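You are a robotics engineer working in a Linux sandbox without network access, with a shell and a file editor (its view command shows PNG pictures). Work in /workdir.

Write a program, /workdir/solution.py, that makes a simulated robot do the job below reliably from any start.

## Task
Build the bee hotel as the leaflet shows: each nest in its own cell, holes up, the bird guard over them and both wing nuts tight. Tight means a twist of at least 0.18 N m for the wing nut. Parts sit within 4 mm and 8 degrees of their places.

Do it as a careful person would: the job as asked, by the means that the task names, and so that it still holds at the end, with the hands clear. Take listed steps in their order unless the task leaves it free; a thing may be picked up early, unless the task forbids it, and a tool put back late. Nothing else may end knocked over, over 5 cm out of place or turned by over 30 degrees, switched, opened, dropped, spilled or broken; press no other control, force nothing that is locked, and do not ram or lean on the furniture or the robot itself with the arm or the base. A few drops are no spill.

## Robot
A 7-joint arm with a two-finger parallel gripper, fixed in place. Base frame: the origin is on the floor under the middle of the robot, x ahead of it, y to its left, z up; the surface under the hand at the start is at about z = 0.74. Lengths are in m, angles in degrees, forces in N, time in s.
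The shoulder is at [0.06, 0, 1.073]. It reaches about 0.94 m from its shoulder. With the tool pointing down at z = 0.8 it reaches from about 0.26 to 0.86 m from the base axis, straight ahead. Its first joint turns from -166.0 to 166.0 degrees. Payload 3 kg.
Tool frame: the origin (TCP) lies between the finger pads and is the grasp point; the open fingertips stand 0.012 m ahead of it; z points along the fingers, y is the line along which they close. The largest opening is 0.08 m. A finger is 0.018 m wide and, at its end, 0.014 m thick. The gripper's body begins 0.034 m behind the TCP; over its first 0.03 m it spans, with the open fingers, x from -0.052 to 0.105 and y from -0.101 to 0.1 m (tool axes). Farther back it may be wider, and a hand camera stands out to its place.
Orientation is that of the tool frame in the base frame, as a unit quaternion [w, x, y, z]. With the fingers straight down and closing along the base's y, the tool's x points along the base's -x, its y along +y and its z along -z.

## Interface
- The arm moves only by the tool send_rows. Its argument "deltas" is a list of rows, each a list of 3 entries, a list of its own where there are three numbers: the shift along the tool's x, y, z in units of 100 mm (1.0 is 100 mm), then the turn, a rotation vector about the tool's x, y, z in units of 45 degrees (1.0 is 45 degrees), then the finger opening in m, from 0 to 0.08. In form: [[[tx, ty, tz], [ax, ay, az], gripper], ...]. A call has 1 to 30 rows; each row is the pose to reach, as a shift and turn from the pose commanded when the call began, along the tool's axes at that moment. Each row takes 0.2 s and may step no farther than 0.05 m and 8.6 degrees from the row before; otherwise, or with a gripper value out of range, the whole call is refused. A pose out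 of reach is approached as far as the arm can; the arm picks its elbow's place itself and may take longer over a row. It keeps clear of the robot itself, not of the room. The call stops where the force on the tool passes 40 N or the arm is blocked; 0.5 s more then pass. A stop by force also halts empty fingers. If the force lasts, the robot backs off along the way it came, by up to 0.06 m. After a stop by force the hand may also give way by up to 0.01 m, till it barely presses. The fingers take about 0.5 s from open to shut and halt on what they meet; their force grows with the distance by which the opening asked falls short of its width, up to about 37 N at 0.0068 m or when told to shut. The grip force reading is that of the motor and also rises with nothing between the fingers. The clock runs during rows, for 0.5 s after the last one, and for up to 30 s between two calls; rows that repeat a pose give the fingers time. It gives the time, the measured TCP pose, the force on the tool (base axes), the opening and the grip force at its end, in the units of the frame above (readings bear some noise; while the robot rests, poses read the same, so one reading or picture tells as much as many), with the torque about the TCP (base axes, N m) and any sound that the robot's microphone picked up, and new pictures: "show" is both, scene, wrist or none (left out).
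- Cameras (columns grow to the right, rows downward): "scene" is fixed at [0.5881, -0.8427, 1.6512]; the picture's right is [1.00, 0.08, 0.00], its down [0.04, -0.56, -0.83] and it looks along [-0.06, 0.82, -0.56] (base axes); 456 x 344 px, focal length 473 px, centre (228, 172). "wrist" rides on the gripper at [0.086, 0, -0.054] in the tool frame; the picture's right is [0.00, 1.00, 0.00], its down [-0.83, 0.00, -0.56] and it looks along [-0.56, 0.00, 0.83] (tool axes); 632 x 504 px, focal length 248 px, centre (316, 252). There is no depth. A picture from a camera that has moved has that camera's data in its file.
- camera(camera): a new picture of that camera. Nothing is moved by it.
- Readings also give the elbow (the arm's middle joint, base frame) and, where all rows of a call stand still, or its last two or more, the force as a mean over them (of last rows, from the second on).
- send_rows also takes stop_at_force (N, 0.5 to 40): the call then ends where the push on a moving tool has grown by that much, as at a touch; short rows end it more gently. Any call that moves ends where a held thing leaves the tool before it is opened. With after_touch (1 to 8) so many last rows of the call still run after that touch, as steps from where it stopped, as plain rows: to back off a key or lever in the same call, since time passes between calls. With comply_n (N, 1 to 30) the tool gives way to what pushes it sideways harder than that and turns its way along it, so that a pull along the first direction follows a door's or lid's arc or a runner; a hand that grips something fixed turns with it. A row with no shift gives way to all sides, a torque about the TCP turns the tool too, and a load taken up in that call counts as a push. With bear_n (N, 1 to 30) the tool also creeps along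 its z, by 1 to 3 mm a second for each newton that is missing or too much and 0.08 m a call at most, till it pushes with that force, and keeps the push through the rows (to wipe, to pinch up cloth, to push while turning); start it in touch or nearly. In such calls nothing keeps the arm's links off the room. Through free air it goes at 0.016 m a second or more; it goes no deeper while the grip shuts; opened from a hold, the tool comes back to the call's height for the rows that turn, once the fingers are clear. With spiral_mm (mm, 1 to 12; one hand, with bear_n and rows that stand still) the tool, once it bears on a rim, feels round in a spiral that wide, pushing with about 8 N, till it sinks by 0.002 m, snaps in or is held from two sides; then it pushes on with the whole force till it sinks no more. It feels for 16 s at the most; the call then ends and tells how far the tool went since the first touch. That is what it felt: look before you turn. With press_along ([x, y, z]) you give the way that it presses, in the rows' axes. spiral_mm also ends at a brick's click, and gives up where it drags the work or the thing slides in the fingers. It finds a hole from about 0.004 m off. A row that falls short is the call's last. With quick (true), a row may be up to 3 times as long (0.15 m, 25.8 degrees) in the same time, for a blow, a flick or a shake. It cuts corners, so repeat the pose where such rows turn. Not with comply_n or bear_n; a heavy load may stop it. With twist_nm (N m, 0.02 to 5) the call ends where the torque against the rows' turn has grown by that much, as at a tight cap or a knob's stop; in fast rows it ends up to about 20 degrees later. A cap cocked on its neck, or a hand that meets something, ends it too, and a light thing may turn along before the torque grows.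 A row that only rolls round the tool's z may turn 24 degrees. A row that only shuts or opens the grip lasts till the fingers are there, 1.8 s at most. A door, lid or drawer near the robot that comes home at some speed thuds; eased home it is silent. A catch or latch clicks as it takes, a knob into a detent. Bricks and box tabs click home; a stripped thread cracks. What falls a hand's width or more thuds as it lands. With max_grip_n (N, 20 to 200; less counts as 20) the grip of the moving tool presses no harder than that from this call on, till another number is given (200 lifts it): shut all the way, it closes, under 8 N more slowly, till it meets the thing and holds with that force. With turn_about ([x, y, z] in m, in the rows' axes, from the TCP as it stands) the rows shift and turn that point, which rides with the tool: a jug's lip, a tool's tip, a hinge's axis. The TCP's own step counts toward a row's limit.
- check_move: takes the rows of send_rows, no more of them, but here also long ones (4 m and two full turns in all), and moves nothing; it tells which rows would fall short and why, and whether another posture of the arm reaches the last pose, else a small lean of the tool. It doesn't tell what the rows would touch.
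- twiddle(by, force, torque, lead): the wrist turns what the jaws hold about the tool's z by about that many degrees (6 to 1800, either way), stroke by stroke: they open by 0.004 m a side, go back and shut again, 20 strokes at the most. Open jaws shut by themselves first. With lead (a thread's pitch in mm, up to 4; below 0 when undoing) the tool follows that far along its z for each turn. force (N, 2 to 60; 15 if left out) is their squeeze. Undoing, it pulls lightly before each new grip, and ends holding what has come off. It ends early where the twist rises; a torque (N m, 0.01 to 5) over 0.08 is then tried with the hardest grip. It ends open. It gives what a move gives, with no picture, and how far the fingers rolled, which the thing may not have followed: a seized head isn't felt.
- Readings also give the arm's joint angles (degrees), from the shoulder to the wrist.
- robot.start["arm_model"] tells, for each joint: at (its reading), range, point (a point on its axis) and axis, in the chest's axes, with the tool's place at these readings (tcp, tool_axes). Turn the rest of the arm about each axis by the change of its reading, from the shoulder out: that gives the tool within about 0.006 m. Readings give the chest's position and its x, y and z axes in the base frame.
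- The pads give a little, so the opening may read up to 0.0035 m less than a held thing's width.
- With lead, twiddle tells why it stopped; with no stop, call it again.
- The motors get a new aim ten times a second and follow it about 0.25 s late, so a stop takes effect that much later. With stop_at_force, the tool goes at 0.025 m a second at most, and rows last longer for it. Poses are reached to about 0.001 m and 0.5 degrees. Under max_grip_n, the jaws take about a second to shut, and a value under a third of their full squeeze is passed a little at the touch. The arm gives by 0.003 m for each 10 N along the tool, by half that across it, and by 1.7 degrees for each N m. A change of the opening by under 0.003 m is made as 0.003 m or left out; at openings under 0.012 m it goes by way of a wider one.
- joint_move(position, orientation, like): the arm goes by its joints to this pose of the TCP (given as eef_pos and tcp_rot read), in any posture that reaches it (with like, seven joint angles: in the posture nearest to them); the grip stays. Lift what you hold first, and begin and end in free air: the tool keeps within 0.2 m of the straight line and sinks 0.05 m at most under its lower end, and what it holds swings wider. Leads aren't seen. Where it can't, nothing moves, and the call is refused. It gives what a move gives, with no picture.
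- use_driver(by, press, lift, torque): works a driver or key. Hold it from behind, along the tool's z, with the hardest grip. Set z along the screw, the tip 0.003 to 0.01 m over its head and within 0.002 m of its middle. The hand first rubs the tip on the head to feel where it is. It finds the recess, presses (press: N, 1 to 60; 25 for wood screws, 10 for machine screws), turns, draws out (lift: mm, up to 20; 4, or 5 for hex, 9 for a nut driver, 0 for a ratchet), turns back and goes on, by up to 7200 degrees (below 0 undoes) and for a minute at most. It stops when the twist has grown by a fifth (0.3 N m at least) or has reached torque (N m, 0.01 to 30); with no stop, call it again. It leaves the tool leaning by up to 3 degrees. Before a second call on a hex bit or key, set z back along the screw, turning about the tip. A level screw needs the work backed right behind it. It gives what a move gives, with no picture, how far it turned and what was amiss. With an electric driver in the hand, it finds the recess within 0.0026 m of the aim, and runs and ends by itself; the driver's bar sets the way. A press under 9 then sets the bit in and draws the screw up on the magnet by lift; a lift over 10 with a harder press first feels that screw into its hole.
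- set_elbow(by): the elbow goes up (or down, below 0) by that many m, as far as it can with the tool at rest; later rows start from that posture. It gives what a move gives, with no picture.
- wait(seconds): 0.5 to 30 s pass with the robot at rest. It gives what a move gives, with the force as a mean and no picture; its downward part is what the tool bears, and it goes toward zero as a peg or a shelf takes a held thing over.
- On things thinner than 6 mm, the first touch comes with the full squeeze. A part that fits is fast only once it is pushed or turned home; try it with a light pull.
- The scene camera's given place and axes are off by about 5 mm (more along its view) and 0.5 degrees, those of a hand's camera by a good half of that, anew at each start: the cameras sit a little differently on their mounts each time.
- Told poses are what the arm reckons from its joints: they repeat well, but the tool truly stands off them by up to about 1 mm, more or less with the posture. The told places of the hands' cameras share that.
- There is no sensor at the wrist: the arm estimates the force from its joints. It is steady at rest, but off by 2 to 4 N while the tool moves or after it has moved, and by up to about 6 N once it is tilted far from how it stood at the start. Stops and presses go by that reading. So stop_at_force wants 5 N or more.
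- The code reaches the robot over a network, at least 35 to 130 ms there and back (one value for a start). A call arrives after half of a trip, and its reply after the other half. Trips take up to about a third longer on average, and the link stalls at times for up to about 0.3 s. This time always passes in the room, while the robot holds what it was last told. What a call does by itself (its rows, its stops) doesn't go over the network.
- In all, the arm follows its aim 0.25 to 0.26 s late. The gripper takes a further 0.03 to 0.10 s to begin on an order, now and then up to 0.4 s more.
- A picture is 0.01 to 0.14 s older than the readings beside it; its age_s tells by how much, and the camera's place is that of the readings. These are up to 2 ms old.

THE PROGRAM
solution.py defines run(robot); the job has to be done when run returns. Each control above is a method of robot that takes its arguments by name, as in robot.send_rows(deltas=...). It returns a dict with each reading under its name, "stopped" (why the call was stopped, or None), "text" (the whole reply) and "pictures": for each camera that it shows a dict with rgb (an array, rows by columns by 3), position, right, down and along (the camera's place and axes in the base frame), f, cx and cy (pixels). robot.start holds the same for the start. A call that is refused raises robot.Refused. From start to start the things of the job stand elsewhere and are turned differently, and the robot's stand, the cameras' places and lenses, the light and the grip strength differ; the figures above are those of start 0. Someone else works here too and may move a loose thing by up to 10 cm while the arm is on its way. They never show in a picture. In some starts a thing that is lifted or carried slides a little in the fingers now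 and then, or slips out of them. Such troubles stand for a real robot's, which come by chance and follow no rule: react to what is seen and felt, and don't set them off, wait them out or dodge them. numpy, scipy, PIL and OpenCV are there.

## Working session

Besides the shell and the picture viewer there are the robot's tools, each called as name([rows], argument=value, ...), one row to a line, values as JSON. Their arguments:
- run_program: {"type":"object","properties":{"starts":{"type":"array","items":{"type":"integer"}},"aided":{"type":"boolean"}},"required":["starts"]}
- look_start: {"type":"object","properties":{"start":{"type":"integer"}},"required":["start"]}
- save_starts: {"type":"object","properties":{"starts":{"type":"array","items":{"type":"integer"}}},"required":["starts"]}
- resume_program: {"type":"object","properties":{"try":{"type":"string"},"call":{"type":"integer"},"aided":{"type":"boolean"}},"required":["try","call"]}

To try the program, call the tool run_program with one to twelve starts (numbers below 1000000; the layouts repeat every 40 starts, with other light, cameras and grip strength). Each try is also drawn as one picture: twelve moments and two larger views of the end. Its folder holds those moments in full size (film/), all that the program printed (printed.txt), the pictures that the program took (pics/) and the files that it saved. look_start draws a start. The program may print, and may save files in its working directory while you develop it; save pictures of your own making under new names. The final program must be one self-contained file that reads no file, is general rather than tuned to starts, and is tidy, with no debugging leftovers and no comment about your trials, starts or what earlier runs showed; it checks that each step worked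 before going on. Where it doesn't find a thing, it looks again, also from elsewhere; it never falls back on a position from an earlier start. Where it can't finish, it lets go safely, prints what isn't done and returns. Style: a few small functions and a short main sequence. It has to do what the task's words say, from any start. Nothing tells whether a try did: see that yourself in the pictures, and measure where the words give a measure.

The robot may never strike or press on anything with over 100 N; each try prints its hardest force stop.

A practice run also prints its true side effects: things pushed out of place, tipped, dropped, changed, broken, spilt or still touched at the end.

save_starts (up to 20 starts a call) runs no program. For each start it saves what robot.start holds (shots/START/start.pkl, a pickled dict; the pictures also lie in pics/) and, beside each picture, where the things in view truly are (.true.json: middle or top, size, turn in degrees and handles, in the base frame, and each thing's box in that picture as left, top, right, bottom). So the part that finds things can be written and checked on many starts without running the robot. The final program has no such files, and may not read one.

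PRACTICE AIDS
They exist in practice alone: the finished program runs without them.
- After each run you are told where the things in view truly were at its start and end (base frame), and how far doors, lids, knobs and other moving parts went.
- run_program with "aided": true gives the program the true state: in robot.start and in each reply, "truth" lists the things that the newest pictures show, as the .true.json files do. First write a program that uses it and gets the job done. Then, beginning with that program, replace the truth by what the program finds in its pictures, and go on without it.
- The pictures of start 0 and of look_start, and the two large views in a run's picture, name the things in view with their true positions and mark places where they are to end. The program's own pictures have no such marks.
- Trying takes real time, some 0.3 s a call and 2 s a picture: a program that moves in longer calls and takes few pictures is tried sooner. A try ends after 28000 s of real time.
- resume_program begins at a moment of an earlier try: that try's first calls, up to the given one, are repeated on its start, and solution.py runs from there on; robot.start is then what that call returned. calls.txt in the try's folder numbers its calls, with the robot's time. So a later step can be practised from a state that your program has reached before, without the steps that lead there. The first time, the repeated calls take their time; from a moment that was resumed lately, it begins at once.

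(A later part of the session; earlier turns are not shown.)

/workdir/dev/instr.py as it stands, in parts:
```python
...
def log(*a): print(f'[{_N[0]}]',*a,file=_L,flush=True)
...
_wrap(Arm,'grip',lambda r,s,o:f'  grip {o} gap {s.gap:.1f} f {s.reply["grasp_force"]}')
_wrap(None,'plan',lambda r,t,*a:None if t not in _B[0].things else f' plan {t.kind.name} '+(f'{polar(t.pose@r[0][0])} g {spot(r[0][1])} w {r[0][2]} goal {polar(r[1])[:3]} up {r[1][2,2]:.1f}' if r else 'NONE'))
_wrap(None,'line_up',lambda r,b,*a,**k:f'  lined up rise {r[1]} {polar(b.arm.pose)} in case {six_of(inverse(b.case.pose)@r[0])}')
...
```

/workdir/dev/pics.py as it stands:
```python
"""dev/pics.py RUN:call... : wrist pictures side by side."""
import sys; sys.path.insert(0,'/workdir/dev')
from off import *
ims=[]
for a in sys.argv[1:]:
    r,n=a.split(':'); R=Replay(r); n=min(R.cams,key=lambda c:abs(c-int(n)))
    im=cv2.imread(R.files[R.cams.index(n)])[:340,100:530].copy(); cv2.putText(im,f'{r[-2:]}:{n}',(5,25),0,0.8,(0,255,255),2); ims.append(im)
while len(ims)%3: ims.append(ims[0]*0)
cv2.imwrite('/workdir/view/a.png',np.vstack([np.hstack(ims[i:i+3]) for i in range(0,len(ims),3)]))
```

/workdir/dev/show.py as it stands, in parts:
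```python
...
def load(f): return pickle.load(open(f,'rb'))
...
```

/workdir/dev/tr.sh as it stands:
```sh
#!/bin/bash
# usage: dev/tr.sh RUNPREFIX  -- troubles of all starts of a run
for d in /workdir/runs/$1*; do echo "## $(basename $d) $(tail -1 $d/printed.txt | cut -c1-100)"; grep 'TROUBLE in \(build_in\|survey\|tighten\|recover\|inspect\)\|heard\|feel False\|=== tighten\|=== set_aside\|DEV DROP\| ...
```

```bash
cd /workdir; dev/tr.sh 044 170 14; grep -n "guard" runs/044_start50/log.txt | head -40
```

```text
## 044_start49 TypeError: <lambda>() got an unexpected keyword argument 'daring'
[105]  a part slipped out of the fingers|[114] lost ['spacer'] (9.1s)|[121] lost ['spacer'] (9.4s)|TypeError: <lambda>() got an unexpected keyword argument 'daring'|
## 044_start50 RuntimeError: dev: gave up on bird guard
[67]  the fingers missed the short divider|[265] heard: thud ; stopped in row 7: the held thing left the tool; is now the measured one|[265]  a part slipped out of the fingers|[274] lost ['bird guard'] (9.2s)|[281] lost ['bird guard'] (9.4s)|[331]  the bird guard is nowhere to be seen|[340] lost ['bird guard'] |[347] lost ['bird guard'] (10.5s)| if _miss[0]>1: raise RuntimeError('dev: gave up on '+t.kind.name)|RuntimeError: dev: gave up on bird guard|
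## 044_start65 The bee hotel is built and both wing nuts are tight.
[176]  the red is not where it was|[290] feel False left [0.84 0.81 5.14] |[369] tighten True z=134.3 t=611.6 |[386] feel False left [0.16 0.91 5.05] |[449] tighten True z=134.0 t=765.4 |
## 044_start67 The bee hotel is built and both wing nuts are tight.
[113] feel False left [-0.04 -0.52 42.85] |[120] feel False left [-0.21 -0.78 40.14] |[288] feel False left [-0.18 0.69 6.48] |[356] tighten True z=135.5 t=602.3 |[372] feel False left [-0.44 0.42 5.31] |[464] tighten True z=134.9 t=792.3 |
## 044_start68 The bee hotel is built and both wing nuts are tight.
[199]  a part slipped out of the fingers|[231] aside brown True fallen True |[255] aside brown True fallen False |[264] heard: thud ; stopped in row 5: the held thing left the tool; is now the measured one|[264]  a part slipped out of the fingers|[298] aside brown True fallen True |[322] aside brown True fallen False |[405]  the wing nut does not sit in the fingers as it should|[412] put down |[418] lost ['wing nut'] |[440] feel False left [ 0.45 -0.22 5.65] |[515] tighten True z=134.7 t=863.6 |[531] feel False left [-0.04 0.17 5.33] |[601] tighten True z=134.8 t=1024.2 |
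## 044_start69 The bee hotel is built and both wing nuts are tight.
[50]  a part slipped out of the fingers|[76] feel False left [-0.31 -0.03 67.63] |[85] feel False left [ 0.32 -0.3 67.93] |[92] feel False left [ 0.19 -0.72 67.39] |[97]  the short divider can't be set down from this grasp|[102] feel False left [ 2.98 -1.02 47.48] |[104] put down |[111] lost ['short divider'] |[156] feel False left [ 0.11 -0.15 60.26] |[165]  the short divider can't be set down from this grasp|[171] feel False left [ 0.54 -0.55 49.85] |[173] put down |[180] lost ['short divider'] |[290]  a part slipped out of the fingers|
## 044_start70 The bee hotel is built and both wing nuts are tight.
[279] feel False left [-0.23 0.55 5.53] |[355] tighten True z=134.6 t=591.2 |[372] feel False left [1.2 1.08 4.14] |[458] tighten True z=135.0 t=774.0 |
## 044_start71 The bee hotel is built and both wing nuts are tight.
[50]  a part slipped out of the fingers|[85]  a part slipped out of the fingers|[146] feel False left [-0.86 0.35 46.99] |[153] feel False left [-0.33 -0.19 48.15] |[162] feel False left [ 0.07 -0.49 48.46] |[208] feel False left [ 0.69 -0.29 2.6 ] |[255]  a part slipped out of the fingers|[276]  the brown is not where it was|[308] aside brown True fallen True |[332] aside brown True fallen False |[347] feel False left [-0.61 0.51 3.69] |[418] feel False left [0.21 0.03 6.1 ] |[494] tighten True z=135.6 t=849.5 |[511] feel False left [-0.54 0.15 6.2 ] |
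14:[24]   find bird guard (array([737., 389., 748.]), np.float64(1.0)) [(0.49, 0.58, 0.91), (0.06, 0.28, 0.45), (0.05, 0.28, 0.42)]
98:[76]    fit bird guard  0.93 [ 0.43  0.8  -0.    0.    0.    0.04] [72, 74, 76]
326:[255]  plan bird guard [756.82  29.27 758.    -0.     0.    20.17] g [  0. -25.  18.] w 18 goal [678.87  48.51 860.5 ] up 1.0 
327:[257]    fit bird guard  0.96 [-0.43 -0.41 -0.    0.    0.   -0.05] [257]
330:[260]    fit bird guard  0.74 [ 0.22  0.49 -0.    0.   -0.   -0.01] [260]
331:[260]    fit bird guard  0.82 [-0.15 -0.11 -0.   -0.    0.   -0.01] [260, 257]
339:[270]    TRUE off bird guard [   2.49  -82.89 -162.34] at [0.689, 0.342, 0.756] tilt 7
340:[272]    TRUE off bird guard [   2.49  -82.89 -162.34] at [0.689, 0.342, 0.756] tilt 7
341:[274]    TRUE off bird guard [   2.49  -82.89 -162.34] at [0.689, 0.342, 0.756] tilt 7
344:[274]    fit bird guard  0.18 [-2.96 -0.82  0.    0.    0.   -0.55] [270, 272, 274]
345:[274]   find bird guard None [(0.21, 0.5, 0.65), (0.17, 0.5, 0.59), (0.16, 0.5, 0.56)]
346:[274]   reviewed [669.2 406.8 928.4] lost ['bird guard'] (9.2s)
349:[277]    TRUE off bird guard [   2.49  -82.89 -162.34] at [0.689, 0.342, 0.756] tilt 7
351:[279]    TRUE off bird guard [   2.49  -82.89 -162.34] at [0.689, 0.342, 0.756] tilt 7
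353:[281]    TRUE off bird guard [   2.49  -82.89 -162.34] at [0.689, 0.342, 0.756] tilt 7
355:[281]    fit bird guard  0.19 [ 3.39 -1.03  0.    0.    0.    0.06] [277, 279, 281]
356:[281]   find bird guard None [(0.17, 0.5, 0.58), (0.16, 0.5, 0.56), (0.16, 0.5, 0.56)]
357:[281]   reviewed [686.51 424.89 918.34] lost ['bird guard'] (9.4s)
359:[283]    TRUE off bird guard [   2.49  -82.89 -162.34] at [0.689, 0.342, 0.756] tilt 7
360:[285]    TRUE off bird guard [   2.49  -82.89 -162.34] at [0.689, 0.342, 0.756] tilt 7
362:[287]    TRUE off bird guard [   2.49  -82.89 -162.34] at [0.689, 0.342, 0.756] tilt 7
363:[289]    TRUE off bird guard [   2.49  -82.89 -162.34] at [0.689, 0.342, 0.756] tilt 7
364:[291]    TRUE off bird guard [   2.49  -82.89 -162.34] at [0.689, 0.342, 0.756] tilt 7
366:[293]    TRUE off bird guard [   2.49  -82.89 -162.34] at [0.689, 0.342, 0.756] tilt 7
367:[295]    TRUE off bird guard [   2.49  -82.89 -162.34] at [0.689, 0.342, 0.756] tilt 7
369:[297]    TRUE off bird guard [   2.49  -82.89 -162.34] at [0.689, 0.342, 0.756] tilt 7
370:[297]   find bird guard None [(0.03, 0.28, 0.3), (0.02, 0.2, 0.32)]
371:[297]   find bird guard None [(0.03, 0.28, 0.3), (0.02, 0.2, 0.32)]
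372:[300]    TRUE off bird guard [   2.49  -82.89 -162.34] at [0.689, 0.342, 0.756] tilt 7
373:[302]    TRUE off bird guard [   2.49  -82.89 -162.34] at [0.689, 0.342, 0.756] tilt 7
374:[304]    TRUE off bird guard [   2.49  -82.89 -162.34] at [0.689, 0.342, 0.756] tilt 7
376:[306]    TRUE off bird guard [   2.49  -82.89 -162.34] at [0.689, 0.342, 0.756] tilt 7
378:[308]    TRUE off bird guard [   2.49  -82.89 -162.34] at [0.689, 0.342, 0.756] tilt 7
380:[310]    TRUE off bird guard [   2.49  -82.89 -162.34] at [0.689, 0.342, 0.756] tilt 7
381:[312]    TRUE off bird guard [   2.49  -82.89 -162.34] at [0.689, 0.342, 0.756] tilt 7
382:[314]    TRUE off bird guard [   2.49  -82.89 -162.34] at [0.689, 0.342, 0.756] tilt 7
383:[314]   find bird guard None [(0.03, 0.3, 0.31), (0.02, 0.21, 0.33)]
384:[314]   find bird guard None [(0.03, 0.3, 0.31), (0.02, 0.21, 0.33)]
386:[317]    TRUE off bird guard [   2.49  -82.89 -162.34] at [0.689, 0.342, 0.756] tilt 7
387:[319]    TRUE off bird guard [   2.49  -82.89 -162.34] at [0.689, 0.342, 0.756] tilt 7
```

```bash
cd /workdir; sed -i "s/_wrap(None,'plan',lambda r,t,\*a:/_wrap(None,'plan',lambda r,t,*a,**k:/" dev/instr.py; python dev/pics.py 044_start50:270 044_start50:272 044_start50:274 044_start50:289; dev/tr.sh 044_start69 3000 60
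```

```text
## 044_start69 The bee hotel is built and both wing nuts are tight.
[50]  a part slipped out of the fingers|[76] feel False left [-0.31 -0.03 67.63] |[85] feel False left [ 0.32 -0.3 67.93] |[92] feel False left [ 0.19 -0.72 67.39] |[97]  the short divider can't be set down from this grasp|[102] feel False left [ 2.98 -1.02 47.48] |[104] put down |[111] lost ['short divider'] |[156] feel False left [ 0.11 -0.15 60.26] |[165]  the short divider can't be set down from this grasp|[171] feel False left [ 0.54 -0.55 49.85] |[173] put down |[180] lost ['short divider'] |[290]  a part slipped out of the fingers|[294] recover : the arm did not arrive (out of reach)|[297] unwound [32.8, -10.1, -0.3, 122.8, -0.2, 67.4, -44.8] |[326] aside pale True fallen True |[350] aside pale True fallen False |[412] heard: thud ; stopped in row 7: the held thing left the tool; is now the measured one|[412]  a part slipped out of the fingers|[438]  a part slipped out of the fingers|[470] aside grey True fallen True |[493] aside grey True fallen False |[502]  a part slipped out of the fingers|[526] feel False left [-1.12 0.87 2.85] |[526]  the fingers met something at the grey|[549] feel False left [-1.26 0.03 2.95] |[549]  the fingers met something at the grey|[572] feel False left [-1. -0.98 2.45] |[572]  the fingers met something at the grey|[595] CALL send_rows {'stop_at_force': 8.0} | eef_pos: [0.3511, 0.2403, 0.7613] ; ft_force: [0.4, 1.2, 1.1] ; opening: 0.062 ; j: [135.5, -71.0, -109.2, 140.8, -78.4, 72.3, -128.2] ; stops so far: 1, the hardest at 40 N ; stopped in row 12: the force on the tool passed its limit at 40 N (the readings are from after the stop); is now the measured one|[595] feel False left [-0.47 -0.81 3.15] |[595]  the fingers met something at the grey|[619] feel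 False left [-1.06 0.45 2.95] |[619]  the fingers met something at the grey|[642] feel False left [-0.73 0.63 2.85] |[642]  the fingers met something at the grey|[675] aside grey True fallen True |[699] aside grey True fallen False |[720]  the arm did not arrive (out of reach)|[723] unwound [58.2, -10.1, 1.5, 122.6, 0.4, 67.5, -45.3] |[774] heard: thud ; stops so far: 1, the hardest at 40 N ; stopped in row 18: the held thing left the tool; is now the measured one|[774]  a part slipped out of the fingers|[799] feel False left [-0.62 -0.22 6.31] |[873] tighten True z=135.8 t=1478.9 |[892] feel False left [-0.69 0.77 5.69] |[973] tighten True z=135.7 t=1654.2 |
```

View /workdir/view/a.png

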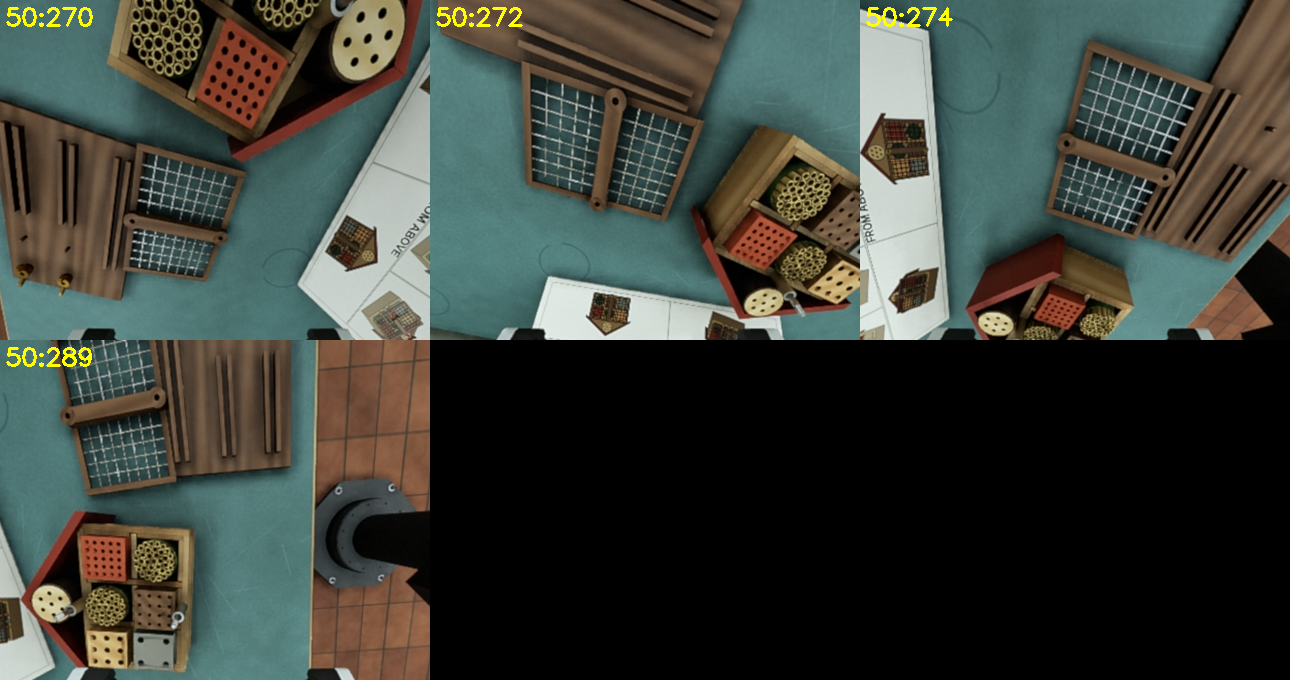

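```bash
cd /workdir; awk '/^\[50[2-9]\]|^\[5[1-9][0-9]\]|^\[6[0-7][0-9]\]/' runs/044_start69/log.txt | grep -v "pose off" | grep -E "plan grey|feel|TRUE|find|mottle|fit grey|CALL" | cut -c1-260 | head -70; grep -n " camera" runs/044_start69/calls.txt | awk '{split($1,a,":"); if (a[2]>=505 && a[2]<=600) printf "%s ", a[2]}'
```

```text
[502]   CALL send_rows {} | eef_pos: [0.4124, 0.2944, 0.9354] ; ft_force: [-0.5, 0.2, -0.7] ; opening: 0.0 ; j: [127.9, -49.5, -86.6, 139.2, -58.5, 62.4, -50.6] ; stopped in row 3: the held thing left the tool;  is now the measured one
[507]    TRUE off grey nest block [ -60.15  -52.43 -130.4 ] at [0.352, 0.242, 0.765] tilt 90
[509]    TRUE off grey nest block [ -60.15  -52.43 -130.4 ] at [0.352, 0.242, 0.765] tilt 90
[511]    TRUE off grey nest block [ -60.15  -52.43 -130.4 ] at [0.352, 0.242, 0.765] tilt 90
[511]    fit grey nest block  0.08 [ 0.13  0.32 -0.    0.    0.   -1.37] [507, 509, 511]
[511]   find grey nest block (array([354., 241., 763.]), np.float64(0.0)) [(0.34, 0.78, 0.66), (0.32, 0.78, 0.64), (0.06, 0.38, 0.39)]
[514]   feel True left [-0.  0.  0.] 
[518]   feel True left [0. 0. 0.] 
[519]   mottle 0.165 
[519]   mottle 0.058 
[519]    fit grey nest block  0.45 [-0.69  0.22  0.   -0.    0.   -1.1 ] [515, 519]
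[519]  plan grey nest block [355.6   39.81 758.25   1.07  15.19 175.41] g [-5.  0. 70.] w 50 goal [432.35  34.03 765.  ] up 0.0 
[521]    fit grey nest block  0.69 [-0.12 -0.15  0.   -0.   -0.    0.97] [521]
[523]   feel True left [0. 0. 0.] 
[524]    fit grey nest block  0.46 [-0.62 -2.46  0.    0.   -0.   -0.41] [524]
[524]    fit grey nest block  0.56 [0.53 0.36 0.   0.   0.   0.29] [524, 521]
[526]   CALL send_rows {'stop_at_force': 8.0} | eef_pos: [0.3303, 0.2271, 0.7611] ; ft_force: [-1.0, 0.5, 0.5] ; opening: 0.062 ; j: [133.5, -68.1, -109.8, 145.2, -79.0, 69.6, -126.7] ; stopped in row 12: the force on the tool changed by as much as was asked; 
[526]   feel False left [-1.12  0.87  2.85] 
[535]    fit grey nest block  0.77 [ 0.18  2.03  0.    0.   -0.    0.49] [531, 533, 535]
[537]   feel True left [0. 0. 0.] 
[541]   feel True left [0. 0. 0.] 
[542]   mottle 0.174 
[542]   mottle 0.052 
[542]    fit grey nest block  0.53 [-0.28  0.07  0.   -0.    0.   -0.87] [538, 542]
[542]  plan grey nest block [355.45  39.83 758.25   0.95  15.2  175.86] g [-5. -0. 70.] w 50 goal [432.35  34.03 765.  ] up 0.0 
[544]    fit grey nest block  0.69 [ 0.15  0.18  0.   -0.   -0.    0.45] [544]
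[546]   feel True left [0. 0. 0.] 
[547]    fit grey nest block  0.45 [-0.66 -2.3   0.    0.   -0.   -0.21] [547]
[547]    fit grey nest block  0.54 [0.52 0.22 0.   0.   0.   0.29] [547, 544]
[549]   CALL send_rows {'stop_at_force': 8.0} | eef_pos: [0.3303, 0.2264, 0.7612] ; ft_force: [-0.8, 0.1, 0.8] ; opening: 0.062 ; j: [132.7, -69.4, -109.5, 145.2, -79.6, 70.6, -126.6] ; stopped in row 12: the force on the tool changed by as much as was asked; 
[549]   feel False left [-1.26  0.03  2.95] 
[558]    fit grey nest block  0.78 [ 0.16  2.    0.    0.   -0.    0.24] [554, 556, 558]
[560]   feel True left [ 0. -0.  0.] 
[564]   feel True left [0. 0. 0.] 
[565]   mottle 0.178 
[565]   mottle 0.058 
[565]    fit grey nest block  0.52 [-0.39 -0.8   0.   -0.    0.   -0.62] [561, 565]
[565]  plan grey nest block [379.71  39.6  758.15   0.85  15.2  176.24] g [-5. -0. 45.] w 50 goal [432.35  34.03 765.  ] up 0.0 
[567]    fit grey nest block  0.70 [ 0.21  0.66  0.   -0.   -0.    0.33] [567]
[569]   feel True left [ 0. -0.  0.] 
[570]    fit grey nest block  0.45 [-0.4  -1.7   0.   -0.    0.    0.81] [570]
[570]    fit grey nest block  0.52 [ 0.47  0.13  0.   -0.   -0.   -0.83] [570, 567]
[572]   CALL send_rows {'stop_at_force': 8.0} | eef_pos: [0.351, 0.2403, 0.7606] ; ft_force: [0.4, 2.1, -1.0] ; opening: 0.062 ; j: [135.5, -70.3, -109.5, 141.2, -78.7, 71.2, -127.6] ; stopped in row 12: the force on the tool changed by as much as was asked;  
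[572]   feel False left [-1.   -0.98  2.45] 
[581]    fit grey nest block  0.72 [-0.04  1.67  0.    0.    0.    0.36] [577, 579, 581]
[583]   feel True left [ 0. -0.  0.] 
[587]   feel True left [-0.  0.  0.] 
[588]   mottle 0.169 
[588]   mottle 0.062 
[588]    fit grey nest block  0.55 [-0.37  0.27  0.   -0.    0.   -0.55] [584, 588]
[588]  plan grey nest block [380.75  39.61 758.15   0.82  15.2  176.34] g [-5. -0. 45.] w 50 goal [432.35  34.03 765.  ] up 0.0 
[590]    fit grey nest block  0.74 [ 0.22 -0.13  0.   -0.   -0.    0.37] [590]
[592]   feel True left [0. 0. 0.] 
[593]    fit grey nest block  0.46 [-0.18 -2.99 -0.    0.   -0.    0.69] [593]
[593]    fit grey nest block  0.59 [ 0.25  0.72  0.   -0.   -0.   -0.77] [593, 590]
[595]   CALL send_rows {'stop_at_force': 8.0} | eef_pos: [0.3511, 0.2403, 0.7613] ; ft_force: [0.4, 1.2, 1.1] ; opening: 0.062 ; j: [135.5, -71.0, -109.2, 140.8, -78.4, 72.3, -128.2] ; stops so far: 1, the hardest at 40 N ; stopped in row 12: the force on the 
[595]   feel False left [-0.47 -0.81  3.15] 
[604]    fit grey nest block  0.75 [ 0.21  2.21  0.   -0.   -0.    0.24] [600, 602, 604]
[606]   feel True left [0. 0. 0.] 
[610]   feel True left [-0.  0.  0.] 
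[611]   mottle 0.168 
[611]   mottle 0.063 
[611]    fit grey nest block  0.53 [-0.48 -0.3   0.   -0.    0.   -0.66] [607, 611]
[611]  plan grey nest block [380.26  39.61 758.15   0.85  15.2   -3.78] g [-5. -0. 45.] w 50 goal [432.35  34.03 765.  ] up 0.0 
[614]    fit grey nest block  0.77 [0.45 0.27 0.   0.   0.   0.23] [614]
[616]   feel True left [0. 0. 0.] 
[617]    fit grey nest block  0.67 [-0.23 -0.3   0.    0.    0.    0.05] [617]
[617]    fit grey nest block  0.70 [ 0.12  0.17  0.    0.    0.   -0.07] [617, 614]
[619]   CALL send_rows {'stop_at_force': 8.0} | eef_pos: [0.3522, 0.2427, 0.7611] ; ft_force: [0.0, 1.6, 1.3] ; opening: 0.062 ; j: [142.5, -55.7, -114.9, 141.6, -69.1, 58.0, 48.9] ; stops so far: 1, the hardest at 40 N ; stopped in row 12: the force on the to
[619]   feel False left [-1.06  0.45  2.95] 
507 509 511 515 519 521 524 531 533 535 538 542 544 547 554 556 558 561 565 567 570 577 579 581 584 588 590 593 600 
```

```bash
cd /workdir; awk '/^\[(4[5-9]|[5-9][0-9]|10[0-4])\]/' runs/044_start69/log.txt | grep -v "pose off" | grep -v CALL | cut -c1-200 | head -80; python - <<'EOF'
import pickle,glob,numpy as np
for f in sorted(glob.glob('/workdir/runs/04[34]*/joints.pkl')):
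    J=pickle.load(open(f,'rb')); e=np.array([j[4] for j in J]); q=np.array([j[2] for j in J])
    print(f.split('/')[-2], 'min elbow z',e[:,2].min(),'j3 range',q[:,2].min(),q[:,2].max())
EOF
```

```text
[46]    fit short divider  0.94 [-0.3  -0.02 -0.   -0.    0.    0.24] [46]
[46]    fit short divider  0.92 [ 0.25 -0.02 -0.   -0.   -0.   -0.08] [46, 44]
[48]   feel True left [0. 0. 0.] 
[49]   grip 0 gap 5.9 f 43.9 
[50]  TROUBLE in build_in : a part slipped out of the fingers
[51]   grip 0 gap 0.0 f 34.2 
[52]   grip 8.0 gap 7.9 f 0.1 
[56]    TRUE off short divider [  0.01  -1.02 -51.05] at [0.368, -0.199, 0.79] tilt 0
[58]    TRUE off short divider [  0.01  -1.02 -51.05] at [0.368, -0.199, 0.79] tilt 0
[60]    TRUE off short divider [  0.01  -1.02 -51.05] at [0.368, -0.199, 0.79] tilt 0
[60]    fit short divider  0.45 [-0.03 -0.11 -0.   -0.    0.   -0.66] [56, 58, 60]
[60]    fit short divider  0.49 [-0.25 -0.9  -2.57  1.23  0.39 -0.31] [56, 58, 60]
[60]    fit short divider  0.85 [ 1.09 -0.58 -0.   -0.    0.   -0.17] [56, 58, 60]
[60]    fit divider board  0.70 [-0.83  0.14 -0.   -0.    0.    0.35] [56, 58, 60]
[60]    fit wing nut  0.86 [ 0.67 -0.41 -1.   -0.    0.    0.58] [56, 58, 60]
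[60]    fit wing nut  0.86 [ 0.87 -0.4  -1.01 -0.    0.    0.  ] [56, 58, 60]
[60]    fit spacer  0.76 [ 0.31  1.25  0.11 -0.   -0.    0.  ] [56, 58, 60]
[60]    fit spacer  0.70 [-0.53  1.73  0.27  0.    0.    0.  ] [56, 58, 60]
[60]   find short divider (array([ 368., -199.,  790.]), np.float64(1.0)) [(0.48, 0.7, 0.83), (0.13, 0.51, 0.5), (0.13, 0.48, 0.53)]
[60]   reviewed [ 367.9 -213.9  869.1] lost [] 
[60] === recovered 
[60]  plan short divider [375.65 -34.94 818.     0.    -0.   124.49] g [-16.   0.  63.] w 6 goal [553.99   6.79 752.5 ] up 1.0 
[62]    fit short divider  0.98 [-0.65 -0.54  0.   -0.   -0.    0.15] [62]
[64]    fit short divider  0.94 [ 0.46  0.2  -0.   -0.    0.    0.14] [64]
[64]    fit short divider  0.95 [-0.35 -0.07  0.   -0.    0.   -0.05] [64, 62]
[66]   feel True left [0. 0. 0.] 
[67]   grip 0 gap 5.9 f 44.1 
[70]    TRUE held short divider err(tool) [ 0.06  0.12 -0.5 ] tilt 0 believed 0.0
[70]    fit short divider hand 0.87 [-0.54 -0.27 -0.16  0.03 -0.9  -0.37] [70]
[70]    fit case  0.91 [ 0.04  0.06  0.   -0.   -0.   -0.04] [70]
[72]    TRUE held short divider err(tool) [ 1.25 -0.17 -0.09] tilt 1 believed 0.0
[72]    fit short divider hand 0.86 [ 1.07 -0.01 -0.14 -0.28  1.12  0.  ] [72]
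[72]    fit case  0.85 [ 0.12  0.13  0.   -0.   -0.    0.01] [72]
[74]    TRUE held short divider err(tool) [-0.16  0.34 -0.65] tilt 0 believed 0.0
[74]    fit short divider hand 0.82 [ 0.07  0.02 -0.12  0.13  0.05 -0.05] [74]
[74]    fit case  0.85 [ 0.08  0.08  0.   -0.   -0.    0.  ] [74]
[75]   lined up rise 1 [538.6    7.15 890.37  -0.    -0.   -11.53] in case [-29.   -0.   12.5  -0.    0.  -90. ] 
[76]   feel False left [-0.31 -0.03 67.63] 
[79]    TRUE held short divider err(tool) [-1.13  0.31 -0.3 ] tilt 0 believed 0.0
[79]    fit short divider hand 0.79 [ 0.21 -0.02 -0.21 -0.02  0.01  0.05] [79]
[79]    fit short divider hand 0.87 [-0.04 -0.02 -1.71  0.15 -1.98  0.08] [79]
[79]    fit case  0.92 [-0.08  0.09  0.   -0.   -0.   -0.02] [79]
[81]    TRUE held short divider err(tool) [-0.67 -0.42 -0.56] tilt 0 believed 0.0
[81]    fit short divider hand 0.89 [ 1.1   0.03 -0.2   0.    1.22 -0.03] [81]
[81]    fit case  0.88 [ 0.02 -0.11  0.   -0.   -0.   -0.02] [81]
[83]    TRUE held short divider err(tool) [-2.21  0.12 -0.59] tilt 2 believed 0.0
[83]    fit short divider hand 0.75 [-0.28 -0.03 -0.25  0.04 -0.25  0.04] [83]
[83]    fit short divider hand 0.69 [ 1.07 -0.01  0.18 -0.26  1.65  0.12] [83]
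[83]    fit case  0.87 [ 0.16  0.    0.   -0.   -0.    0.03] [83]
[84]   lined up rise 1 [539.47   7.14 890.57  -0.    -0.   -11.48] in case [-29.   -0.   12.5  -0.    0.  -90. ] 
[85]   feel False left [ 0.32 -0.3  67.93] 
[88]    TRUE held short divider err(tool) [-2.64  0.4  -1.19] tilt 1 believed 0.0
[88]    fit short divider hand 0.76 [-0.13  0.01 -0.22 -0.09 -0.25  0.02] [88]
[88]    fit short divider hand 0.59 [ 1.99  0.1   2.58  0.09  4.96 -0.25] [88]
[88]    fit case  0.93 [-0.23  0.1   0.   -0.   -0.    0.  ] [88]
[90]    TRUE held short divider err(tool) [-1.24  0.31 -1.06] tilt 2 believed 0.0
[90]    fit short divider hand 0.88 [ 0.05  0.01 -0.42 -0.06  0.05 -0.07] [90]
[90]    fit case  0.93 [-0.23 -0.32  0.   -0.   -0.   -0.01] [90]
[91]   lined up rise 1 [539.12   6.99 890.81  -0.    -0.   -11.38] in case [-30.   -0.   12.5  -0.    0.  -90. ] 
[92]   feel False left [ 0.19 -0.72 67.39] 
[95]    TRUE held short divider err(tool) [-2.18  0.52 -1.05] tilt 1 believed 0.0
[95]    fit short divider hand 0.74 [-0.01 -0.05 -0.26 -0.03 -0.13  0.11] [95]
[95]    fit short divider hand 0.66 [ 1.02  0.25  4.24 -0.29  5.83 -0.27] [95]
[95]    fit case  0.92 [-0.03  0.22  0.   -0.   -0.    0.  ] [95]
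[97]    TRUE held short divider err(tool) [-1.35 -0.17 -1.02] tilt 2 believed 0.0
[97]    fit short divider hand 0.80 [ 1.    0.03 -0.3  -0.12  1.25 -0.02] [97]
[97]    fit case  0.83 [ 0.29  0.1   0.   -0.   -0.    0.  ] [97]
[97]  TROUBLE in line_up : the short divider can't be set down from this grasp
[97]  TROUBLE in build_in : the short divider can't be set down from this grasp
[98]   grip 0 gap 5.9 f 43.9 
[102]   feel False left [ 2.98 -1.02 47.48] 
[103]   grip 13.899999999999999 gap 14.1 f 0.1 
[104]   put down 
043_start49 min elbow z 1.1369 j3 range -68.6 31.1
043_start50 min elbow z 1.108 j3 range -30.9 50.9
043_start57 min elbow z 1.171 j3 range -6.9 71.5
043_start58 min elbow z 1.0689 j3 range -132.7 42.1
043_start61 min elbow z 1.167 j3 range -26.6 46.6
043_start63 min elbow z 1.1161 j3 range -54.7 34.5
043_start64 min elbow z 1.16 j3 range -81.8 33.1
043_start65 min elbow z 1.15 j3 range -67.4 19.2
044_start49 min elbow z 1.2789 j3 range -34.7 31.8
044_start50 min elbow z 1.093 j3 range -11.7 57.6
044_start65 min elbow z 1.151 j3 range -49.3 19.3
044_start67 min elbow z 1.1529 j3 range -18.2 87.5
044_start68 min elbow z 1.083 j3 range -38.7 50.2
044_start69 min elbow z 1.071 j3 range -132.1 23.6
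044_start70 min elbow z 1.1049 j3 range -49.9 9.0
044_start71 min elbow z 1.1021 j3 range -52.0 29.4
```

```bash
cd /workdir; awk '/^\[(10[6-9]|11[0-9]|12[0-9])\]/' runs/044_start67/log.txt | grep -v "pose off" | grep -E "TRUE|lined|feel|===|hand" | cut -c1-170; echo; awk '/^\[(14[0-9]|15[0-9]|16[0-9]|17[0-4])\]/' runs/044_start71/log.txt | grep -v "pose off" | grep -E "TRUE|lined|feel|===|hand"| cut -c1-170; echo;  awk '/^\[(39[5-9]|40[0-9])\]/' runs/044_start68/log.txt | grep -v "pose off" | cut -c1-170
```

```text
[109]    TRUE held spacer err(tool) [-1.11 -1.03  1.25] tilt 180 believed 0.0
[109]    fit spacer hand 0.66 [ 0.21  0.11  0.54 -0.01 -0.33 -0.06] [109]
[109]    fit spacer hand 0.66 [ 0.24  0.11  0.81 -0.1  -1.82 -0.07] [109]
[109]    fit spacer hand 0.75 [-1.48  0.2   2.77 -0.04 -1.   -0.48] [109]
[111]    TRUE held spacer err(tool) [-1.23 -1.59  1.18] tilt 180 believed 0.0
[111]    fit spacer hand 0.69 [-0.11  0.07  0.06  0.01 -0.25 -0.06] [111]
[111]    fit spacer hand 0.75 [-1.69  0.14  2.21  0.06 -0.81 -0.5 ] [111]
[111]    fit spacer hand 0.70 [-0.02  0.08  0.24 -0.01 -1.39 -0.16] [111]
[112]   lined up rise 1 [473.58  62.7  920.95  47.46 -35.71  52.92] in case [ -0.   61.   82.5   0.    0.  -30. ] 
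[113]   feel False left [-0.04 -0.52 42.85] 
[116]    TRUE held spacer err(tool) [-0.71 -1.09  0.73] tilt 176 believed 0.0
[116]    fit spacer hand 0.60 [-0.39  0.12 -0.16 -0.05  0.35 -0.  ] [116]
[116]    fit spacer hand 0.66 [-2.11  0.11  1.63 -0.09  3.   -0.15] [116]
[116]    fit spacer hand 0.67 [-2.1   0.11  1.62 -0.09  3.04 -0.15] [116]
[118]    TRUE held spacer err(tool) [-0.38 -1.34  1.  ] tilt 176 believed 0.0
[118]    fit spacer hand 0.61 [-0.1   0.01 -0.12  0.02  0.3  -0.05] [118]
[118]    fit spacer hand 0.66 [-1.84  0.03  1.76  0.05  2.2  -0.2 ] [118]
[118]    fit spacer hand 0.66 [-1.85  0.03  1.78  0.05  2.19 -0.19] [118]
[119]   lined up rise 1 [473.76  62.67 920.56  47.94 -36.13  52.85] in case [ -0.   61.   82.5   0.    0.  -30. ] 
[120]   feel False left [-0.21 -0.78 40.14] 
[123]    TRUE held spacer err(tool) [-0.6  -1.26  0.06] tilt 177 believed 0.0
[123]    fit spacer hand 0.60 [-0.07  0.04 -0.11 -0.04  0.21  0.05] [123]
[123]    fit spacer hand 0.64 [-1.82  0.04  1.84 -0.02  1.77 -0.06] [123]
[123]    fit spacer hand 0.64 [-1.84  0.04  1.85 -0.03  1.83 -0.07] [123]
[125]    TRUE held spacer err(tool) [-0.82 -1.04  0.49] tilt 177 believed 0.0
[125]    fit spacer hand 0.59 [-0.05 -0.02 -0.19  0.02  0.15 -0.02] [125]
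[125]    fit spacer hand 0.65 [-1.79  0.02  1.74  0.07  1.56 -0.19] [125]
[125]    fit spacer hand 0.65 [-1.79  0.02  1.76  0.09  1.54 -0.23] [125]
[126]   lined up rise 1 [472.93  62.78 920.6   48.1  -36.5   52.69] in case [  0.   62.   82.5   0.    0.  -30. ] 
[127]   feel True left [0. 0. 0.] 

[142]    TRUE held spacer err(tool) [-2.23  0.89  0.34] tilt 180 believed 0.0
[142]    fit spacer hand 0.47 [-0.63  0.17  0.43 -0.12  0.3   0.04] [142]
[142]    fit spacer hand 0.64 [-0.64 -0.21 -0.73 -0.24  4.69  0.65] [142]
[142]    fit spacer hand 0.62 [-1.89 -0.04  0.75 -0.37  4.71  0.53] [142]
[144]    TRUE held spacer err(tool) [-2.54  1.34  1.7 ] tilt 175 believed 0.0
[144]    fit spacer hand 0.60 [-0.01  0.05 -0.11 -0.    0.08 -0.03] [144]
[144]    fit spacer hand 0.67 [-1.45  0.2   1.57 -0.22  0.16 -0.13] [144]
[144]    fit spacer hand 0.64 [-1.44  0.15  1.57 -0.18  0.17 -0.08] [144]
[145]   lined up rise 19 [651.72  49.74 919.51  34.36 -35.98  44.48] in case [ 0.  61.  82.5  0.   0.  60. ] 
[146]   feel False left [-0.86  0.35 46.99] 
[149]    TRUE held spacer err(tool) [-3.49  0.48  2.38] tilt 175 believed 0.0
[149]    fit spacer hand 0.66 [ 0.37  0.37  0.42 -0.27  0.14  0.13] [149]
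[149]    fit spacer hand 0.67 [ 0.3   0.29  0.44 -0.53  0.43  0.16] [149]
[149]    fit spacer hand 0.66 [ 0.26  0.3   0.48 -0.51  0.45  0.11] [149]
[151]    TRUE held spacer err(tool) [-4.25  0.16  1.44] tilt 175 believed 0.0
[151]    fit spacer hand 0.71 [-0.25 -0.01  0.   -0.01  0.06  0.02] [151]
[151]    fit spacer hand 0.71 [-0.33 -0.05  0.04 -0.1   0.26  0.2 ] [151]
[152]   lined up rise 17 [661.31  49.45 920.05  48.48  11.94 105.03] in case [  0.   61.   82.5  -0.    0.  120. ] 
[153]   feel False left [-0.33 -0.19 48.15] 
[156]    TRUE held spacer err(tool) [-3.37 -0.36  1.25] tilt 176 believed 0.0
[156]    fit spacer hand 0.58 [-0.6  -0.06 -0.49 -0.09 -0.03  0.14] [156]
[156]    fit spacer hand 0.63 [-1.66 -0.3   0.85 -0.14 -0.08  0.76] [156]
[156]    fit spacer hand 0.64 [-1.62 -0.34  0.83 -0.16 -0.13  0.85] [156]
[158]    TRUE held spacer err(tool) [-3.28  0.2   1.48] tilt 175 believed 0.0
[158]    fit spacer hand 0.66 [-0.02 -0.03  0.47  0.04  0.01 -0.03] [158]
[158]    fit spacer hand 0.68 [-0.1  -0.07  0.55  0.04  0.01  0.08] [158]
[158]    fit spacer hand 0.66 [-0.14  0.02  0.56  0.12  0.05 -0.19] [158]
[160]    TRUE held spacer err(tool) [-3.64  0.27  1.28] tilt 176 believed 0.0
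[160]    fit spacer hand 0.59 [-0.86 -0.14  0.13 -0.08 -0.1   0.18] [160]
[160]    fit spacer hand 0.63 [-1.34 -0.25  0.68 -0.09 -0.1   0.61] [160]
[160]    fit spacer hand 0.67 [-1.34 -0.29  0.7  -0.11 -0.09  0.7 ] [160]
[161]   lined up rise 17 [661.55  49.47 919.44  48.37  11.71 105.2 ] in case [ -0.   62.   82.5  -0.    0.  120. ] 
[162]   feel False left [ 0.07 -0.49 48.46] 
[165]    TRUE held spacer err(tool) [-1.81  0.97 -0.02] tilt 176 believed 0.0
[165]    fit spacer hand 0.68 [-0.76 -0.08  0.18 -0.1  -0.1   0.17] [165]
[165]    fit spacer hand 0.68 [-0.88 -0.09  0.34 -0.12 -0.15  0.32] [165]
[165]    fit spacer hand 0.68 [-0.88 -0.08  0.35 -0.13 -0.22  0.32] [165]
[167]    TRUE held spacer err(tool) [-1.74  0.88  0.51] tilt 176 believed 0.0
[167]    fit spacer hand 0.65 [-0.25 -0.06 -0.04 -0.08 -0.04  0.13] [167]
[167]    fit spacer hand 0.66 [-0.26 -0.08  0.   -0.11 -0.1   0.29] [167]
[167]    fit spacer hand 0.67 [-0.27 -0.02 -0.01 -0.01 -0.01  0.04] [167]
[169]    TRUE held spacer err(tool) [-1.48  1.06  0.46] tilt 176 believed 0.0
[169]    fit spacer hand 0.66 [-0.13 -0.03 -0.19 -0.03 -0.01  0.05] [169]
[169]    fit spacer hand 0.66 [-0.15 -0.04 -0.18 -0.04 -0.02  0.13] [169]
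[169]    fit spacer hand 0.66 [-0.13 -0.03 -0.2   0.    0.03  0.06] [169]
[170]   lined up rise 21 [649.4   49.5  919.23  33.87 -36.22  45.21] in case [ 0.  60.  82.5  0.   0.  60. ] 
[171]   feel True left [0. 0. 0.] 
[174] === build_in spacer True t=299.5 (3.1s)

[396]    fit wing nut  0.88 [-0.33  0.63 -0.64 -0.   -0.   -0.19] [396]
[398]   feel True left [0. 0. 0.] 
[399]    fit wing nut  0.88 [ 0.94 -0.13 -0.95 -0.    0.    0.46] [399]
[399]    fit wing nut  0.88 [-0.77  0.06  0.78 -0.    0.   -0.19] [399, 396]
[401]   feel True left [0. 0. 0.] 
[402]   grip 0 gap 15.6 f 44.9 
[405]    TRUE held wing nut err(tool) [0.56 1.09 0.09] tilt 0 believed 0.0
[405]    fit wing nut hand 0.42 [-0.15 -0.25  0.72 -0.01  0.11  0.02] [405]
[405]    fit wing nut hand 0.50 [-3.21 -0.21  3.    0.14  1.11 -0.21] [405]
[405]    fit wing nut hand 0.52 [-2.47 -0.14  2.31  0.53  0.2   0.06] [405]
[405]  TROUBLE in line_up : the wing nut does not sit in the fingers as it should
[405]  TROUBLE in build_in : the wing nut does not sit in the fingers as it should
[406]   grip 0 gap 15.6 f 45.4 
```

```bash
cd /workdir; python - <<'EOF'
import glob,re,collections
D=collections.defaultdict(list)
for f in sorted(glob.glob('/workdir/runs/0[34]*/log.txt')):
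    cur={}
    for l in open(f):
        m=re.match(r'\[(\d+)\]\s+fit (.*) hand (\d\.\d+)',l)
        if m: cur.setdefault((m[1],m[2]),[]).append(float(m[3]))
    for (n,k),v in cur.items():
        D[k].append((max(s-0.1*i for i,s in enumerate(v)),f.split('/')[-2],n))
for k,v in D.items():
    v.sort(); print(k,len(v),[(round(a,2),b,c) for a,b,c in v[:5] if a<0.52])
EOF
```

```text
long divider 155 [(0.22, '036_start54', '50')]
short divider 243 [(0.39, '030_start38', '247'), (0.45, '030_start38', '239'), (0.47, '030_start38', '232'), (0.47, '030_start38', '245'), (0.5, '030_start38', '210')]
spacer 230 []
nest log 107 [(0.05, '036_start50', '150'), (0.11, '036_start50', '148')]
reed bundle 187 [(0.5, '033_start47', '261')]
pale nest block 91 [(0.51, '032_start1', '183')]
red nest block 87 []
brown nest block 99 [(0.49, '044_start68', '292')]
grey nest block 92 []
bird guard 84 []
wing nut 250 [(0.22, '040_start62', '228'), (0.27, '042_start62', '115'), (0.3, '040_start62', '320'), (0.3, '040_start62', '322'), (0.31, '042_start62', '117')]
```

```bash
cd /workdir; cat dev/drop3.py; cat dev/tr.sh; grep -h -B3 "TROUBLE.*slipped" runs/0*/log.txt | grep -c . ; for f in runs/0[234]*/log.txt; do awk -v f=$f '/ plan .* w /{p=$3" "$4} /TROUBLE in (build_in|set_aside|tighten) : a part slipped/{print p}' $f; done | sed 's/ \[.*//' | sort | uniq -c
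```

```text
# ---- dev: let held things go somewhere on the carry
_send=Arm.send; _dropped=set(); _rng=[None]
def _sd(s,poses,**k):
    b=_B[0]
    if b.held and len(poses)>9 and not k and id(b.held) not in _dropped and b.held.kind in DROP and not b.held.fallen:
        if _rng[0] is None: _rng[0]=np.random.default_rng(int(abs(b.case.pose[0,3])*100))
        n=int(_rng[0].integers(3,len(poses)-3)); flat=len(_dropped)<FLAT
        _dropped.add(id(b.held))
        if flat:
            p=free_places(b.held,b.besides(b.held),b.table)[1]; b.travel(from_polar(*polar(p)[:2],TABLE+150,0,0,_rng[0].uniform(0,90))); s.go(s.pose@turn(x=35)); poses=[s.pose]*3; n=0
        else: _send(s,poses[:n])
        s.aim=s.gap+10
        try: _send(s,poses[n:n+3])
        except Trouble: pass
        log('=== DEV DROP',b.held.kind.name,n,len(poses)); raise Trouble('dev drop')
    return _send(s,poses,**k)
Arm.send=_sd
#!/bin/bash
# usage: dev/tr.sh RUNPREFIX  -- troubles of all starts of a run
for d in /workdir/runs/$1*; do echo "## $(basename $d) $(tail -1 $d/printed.txt | cut -c1-100)"; grep 'TROUBLE in \(build_in\|survey\|tighten\|recover\|inspect\)\|heard\|feel False\|=== tighten\|=== set_aside\|DEV DROP\|reviewed.*\[.[a-z]\|put down\|unwound\|passed its limit\|Error' $d/log.txt | grep -v 'dev drop' | sed 's/  */ /g; s/TROUBLE in //; s/CALL.*heard/heard/; s/=== //; s/reviewed.*lost/lost/; s/ nest block//; s/set_aside/aside/; s/build_in ://' | cut -c1-${2:-90} | head -${3:-40} | tr '\n' '|'; echo; done
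309
      4 
      3 bird guard
      5 brown nest
      5 grey nest
      4 long divider
      6 nest log
      3 pale nest
      6 red nest
      5 reed bundle
      7 short divider
      4 spacer
      5 wing nut
```

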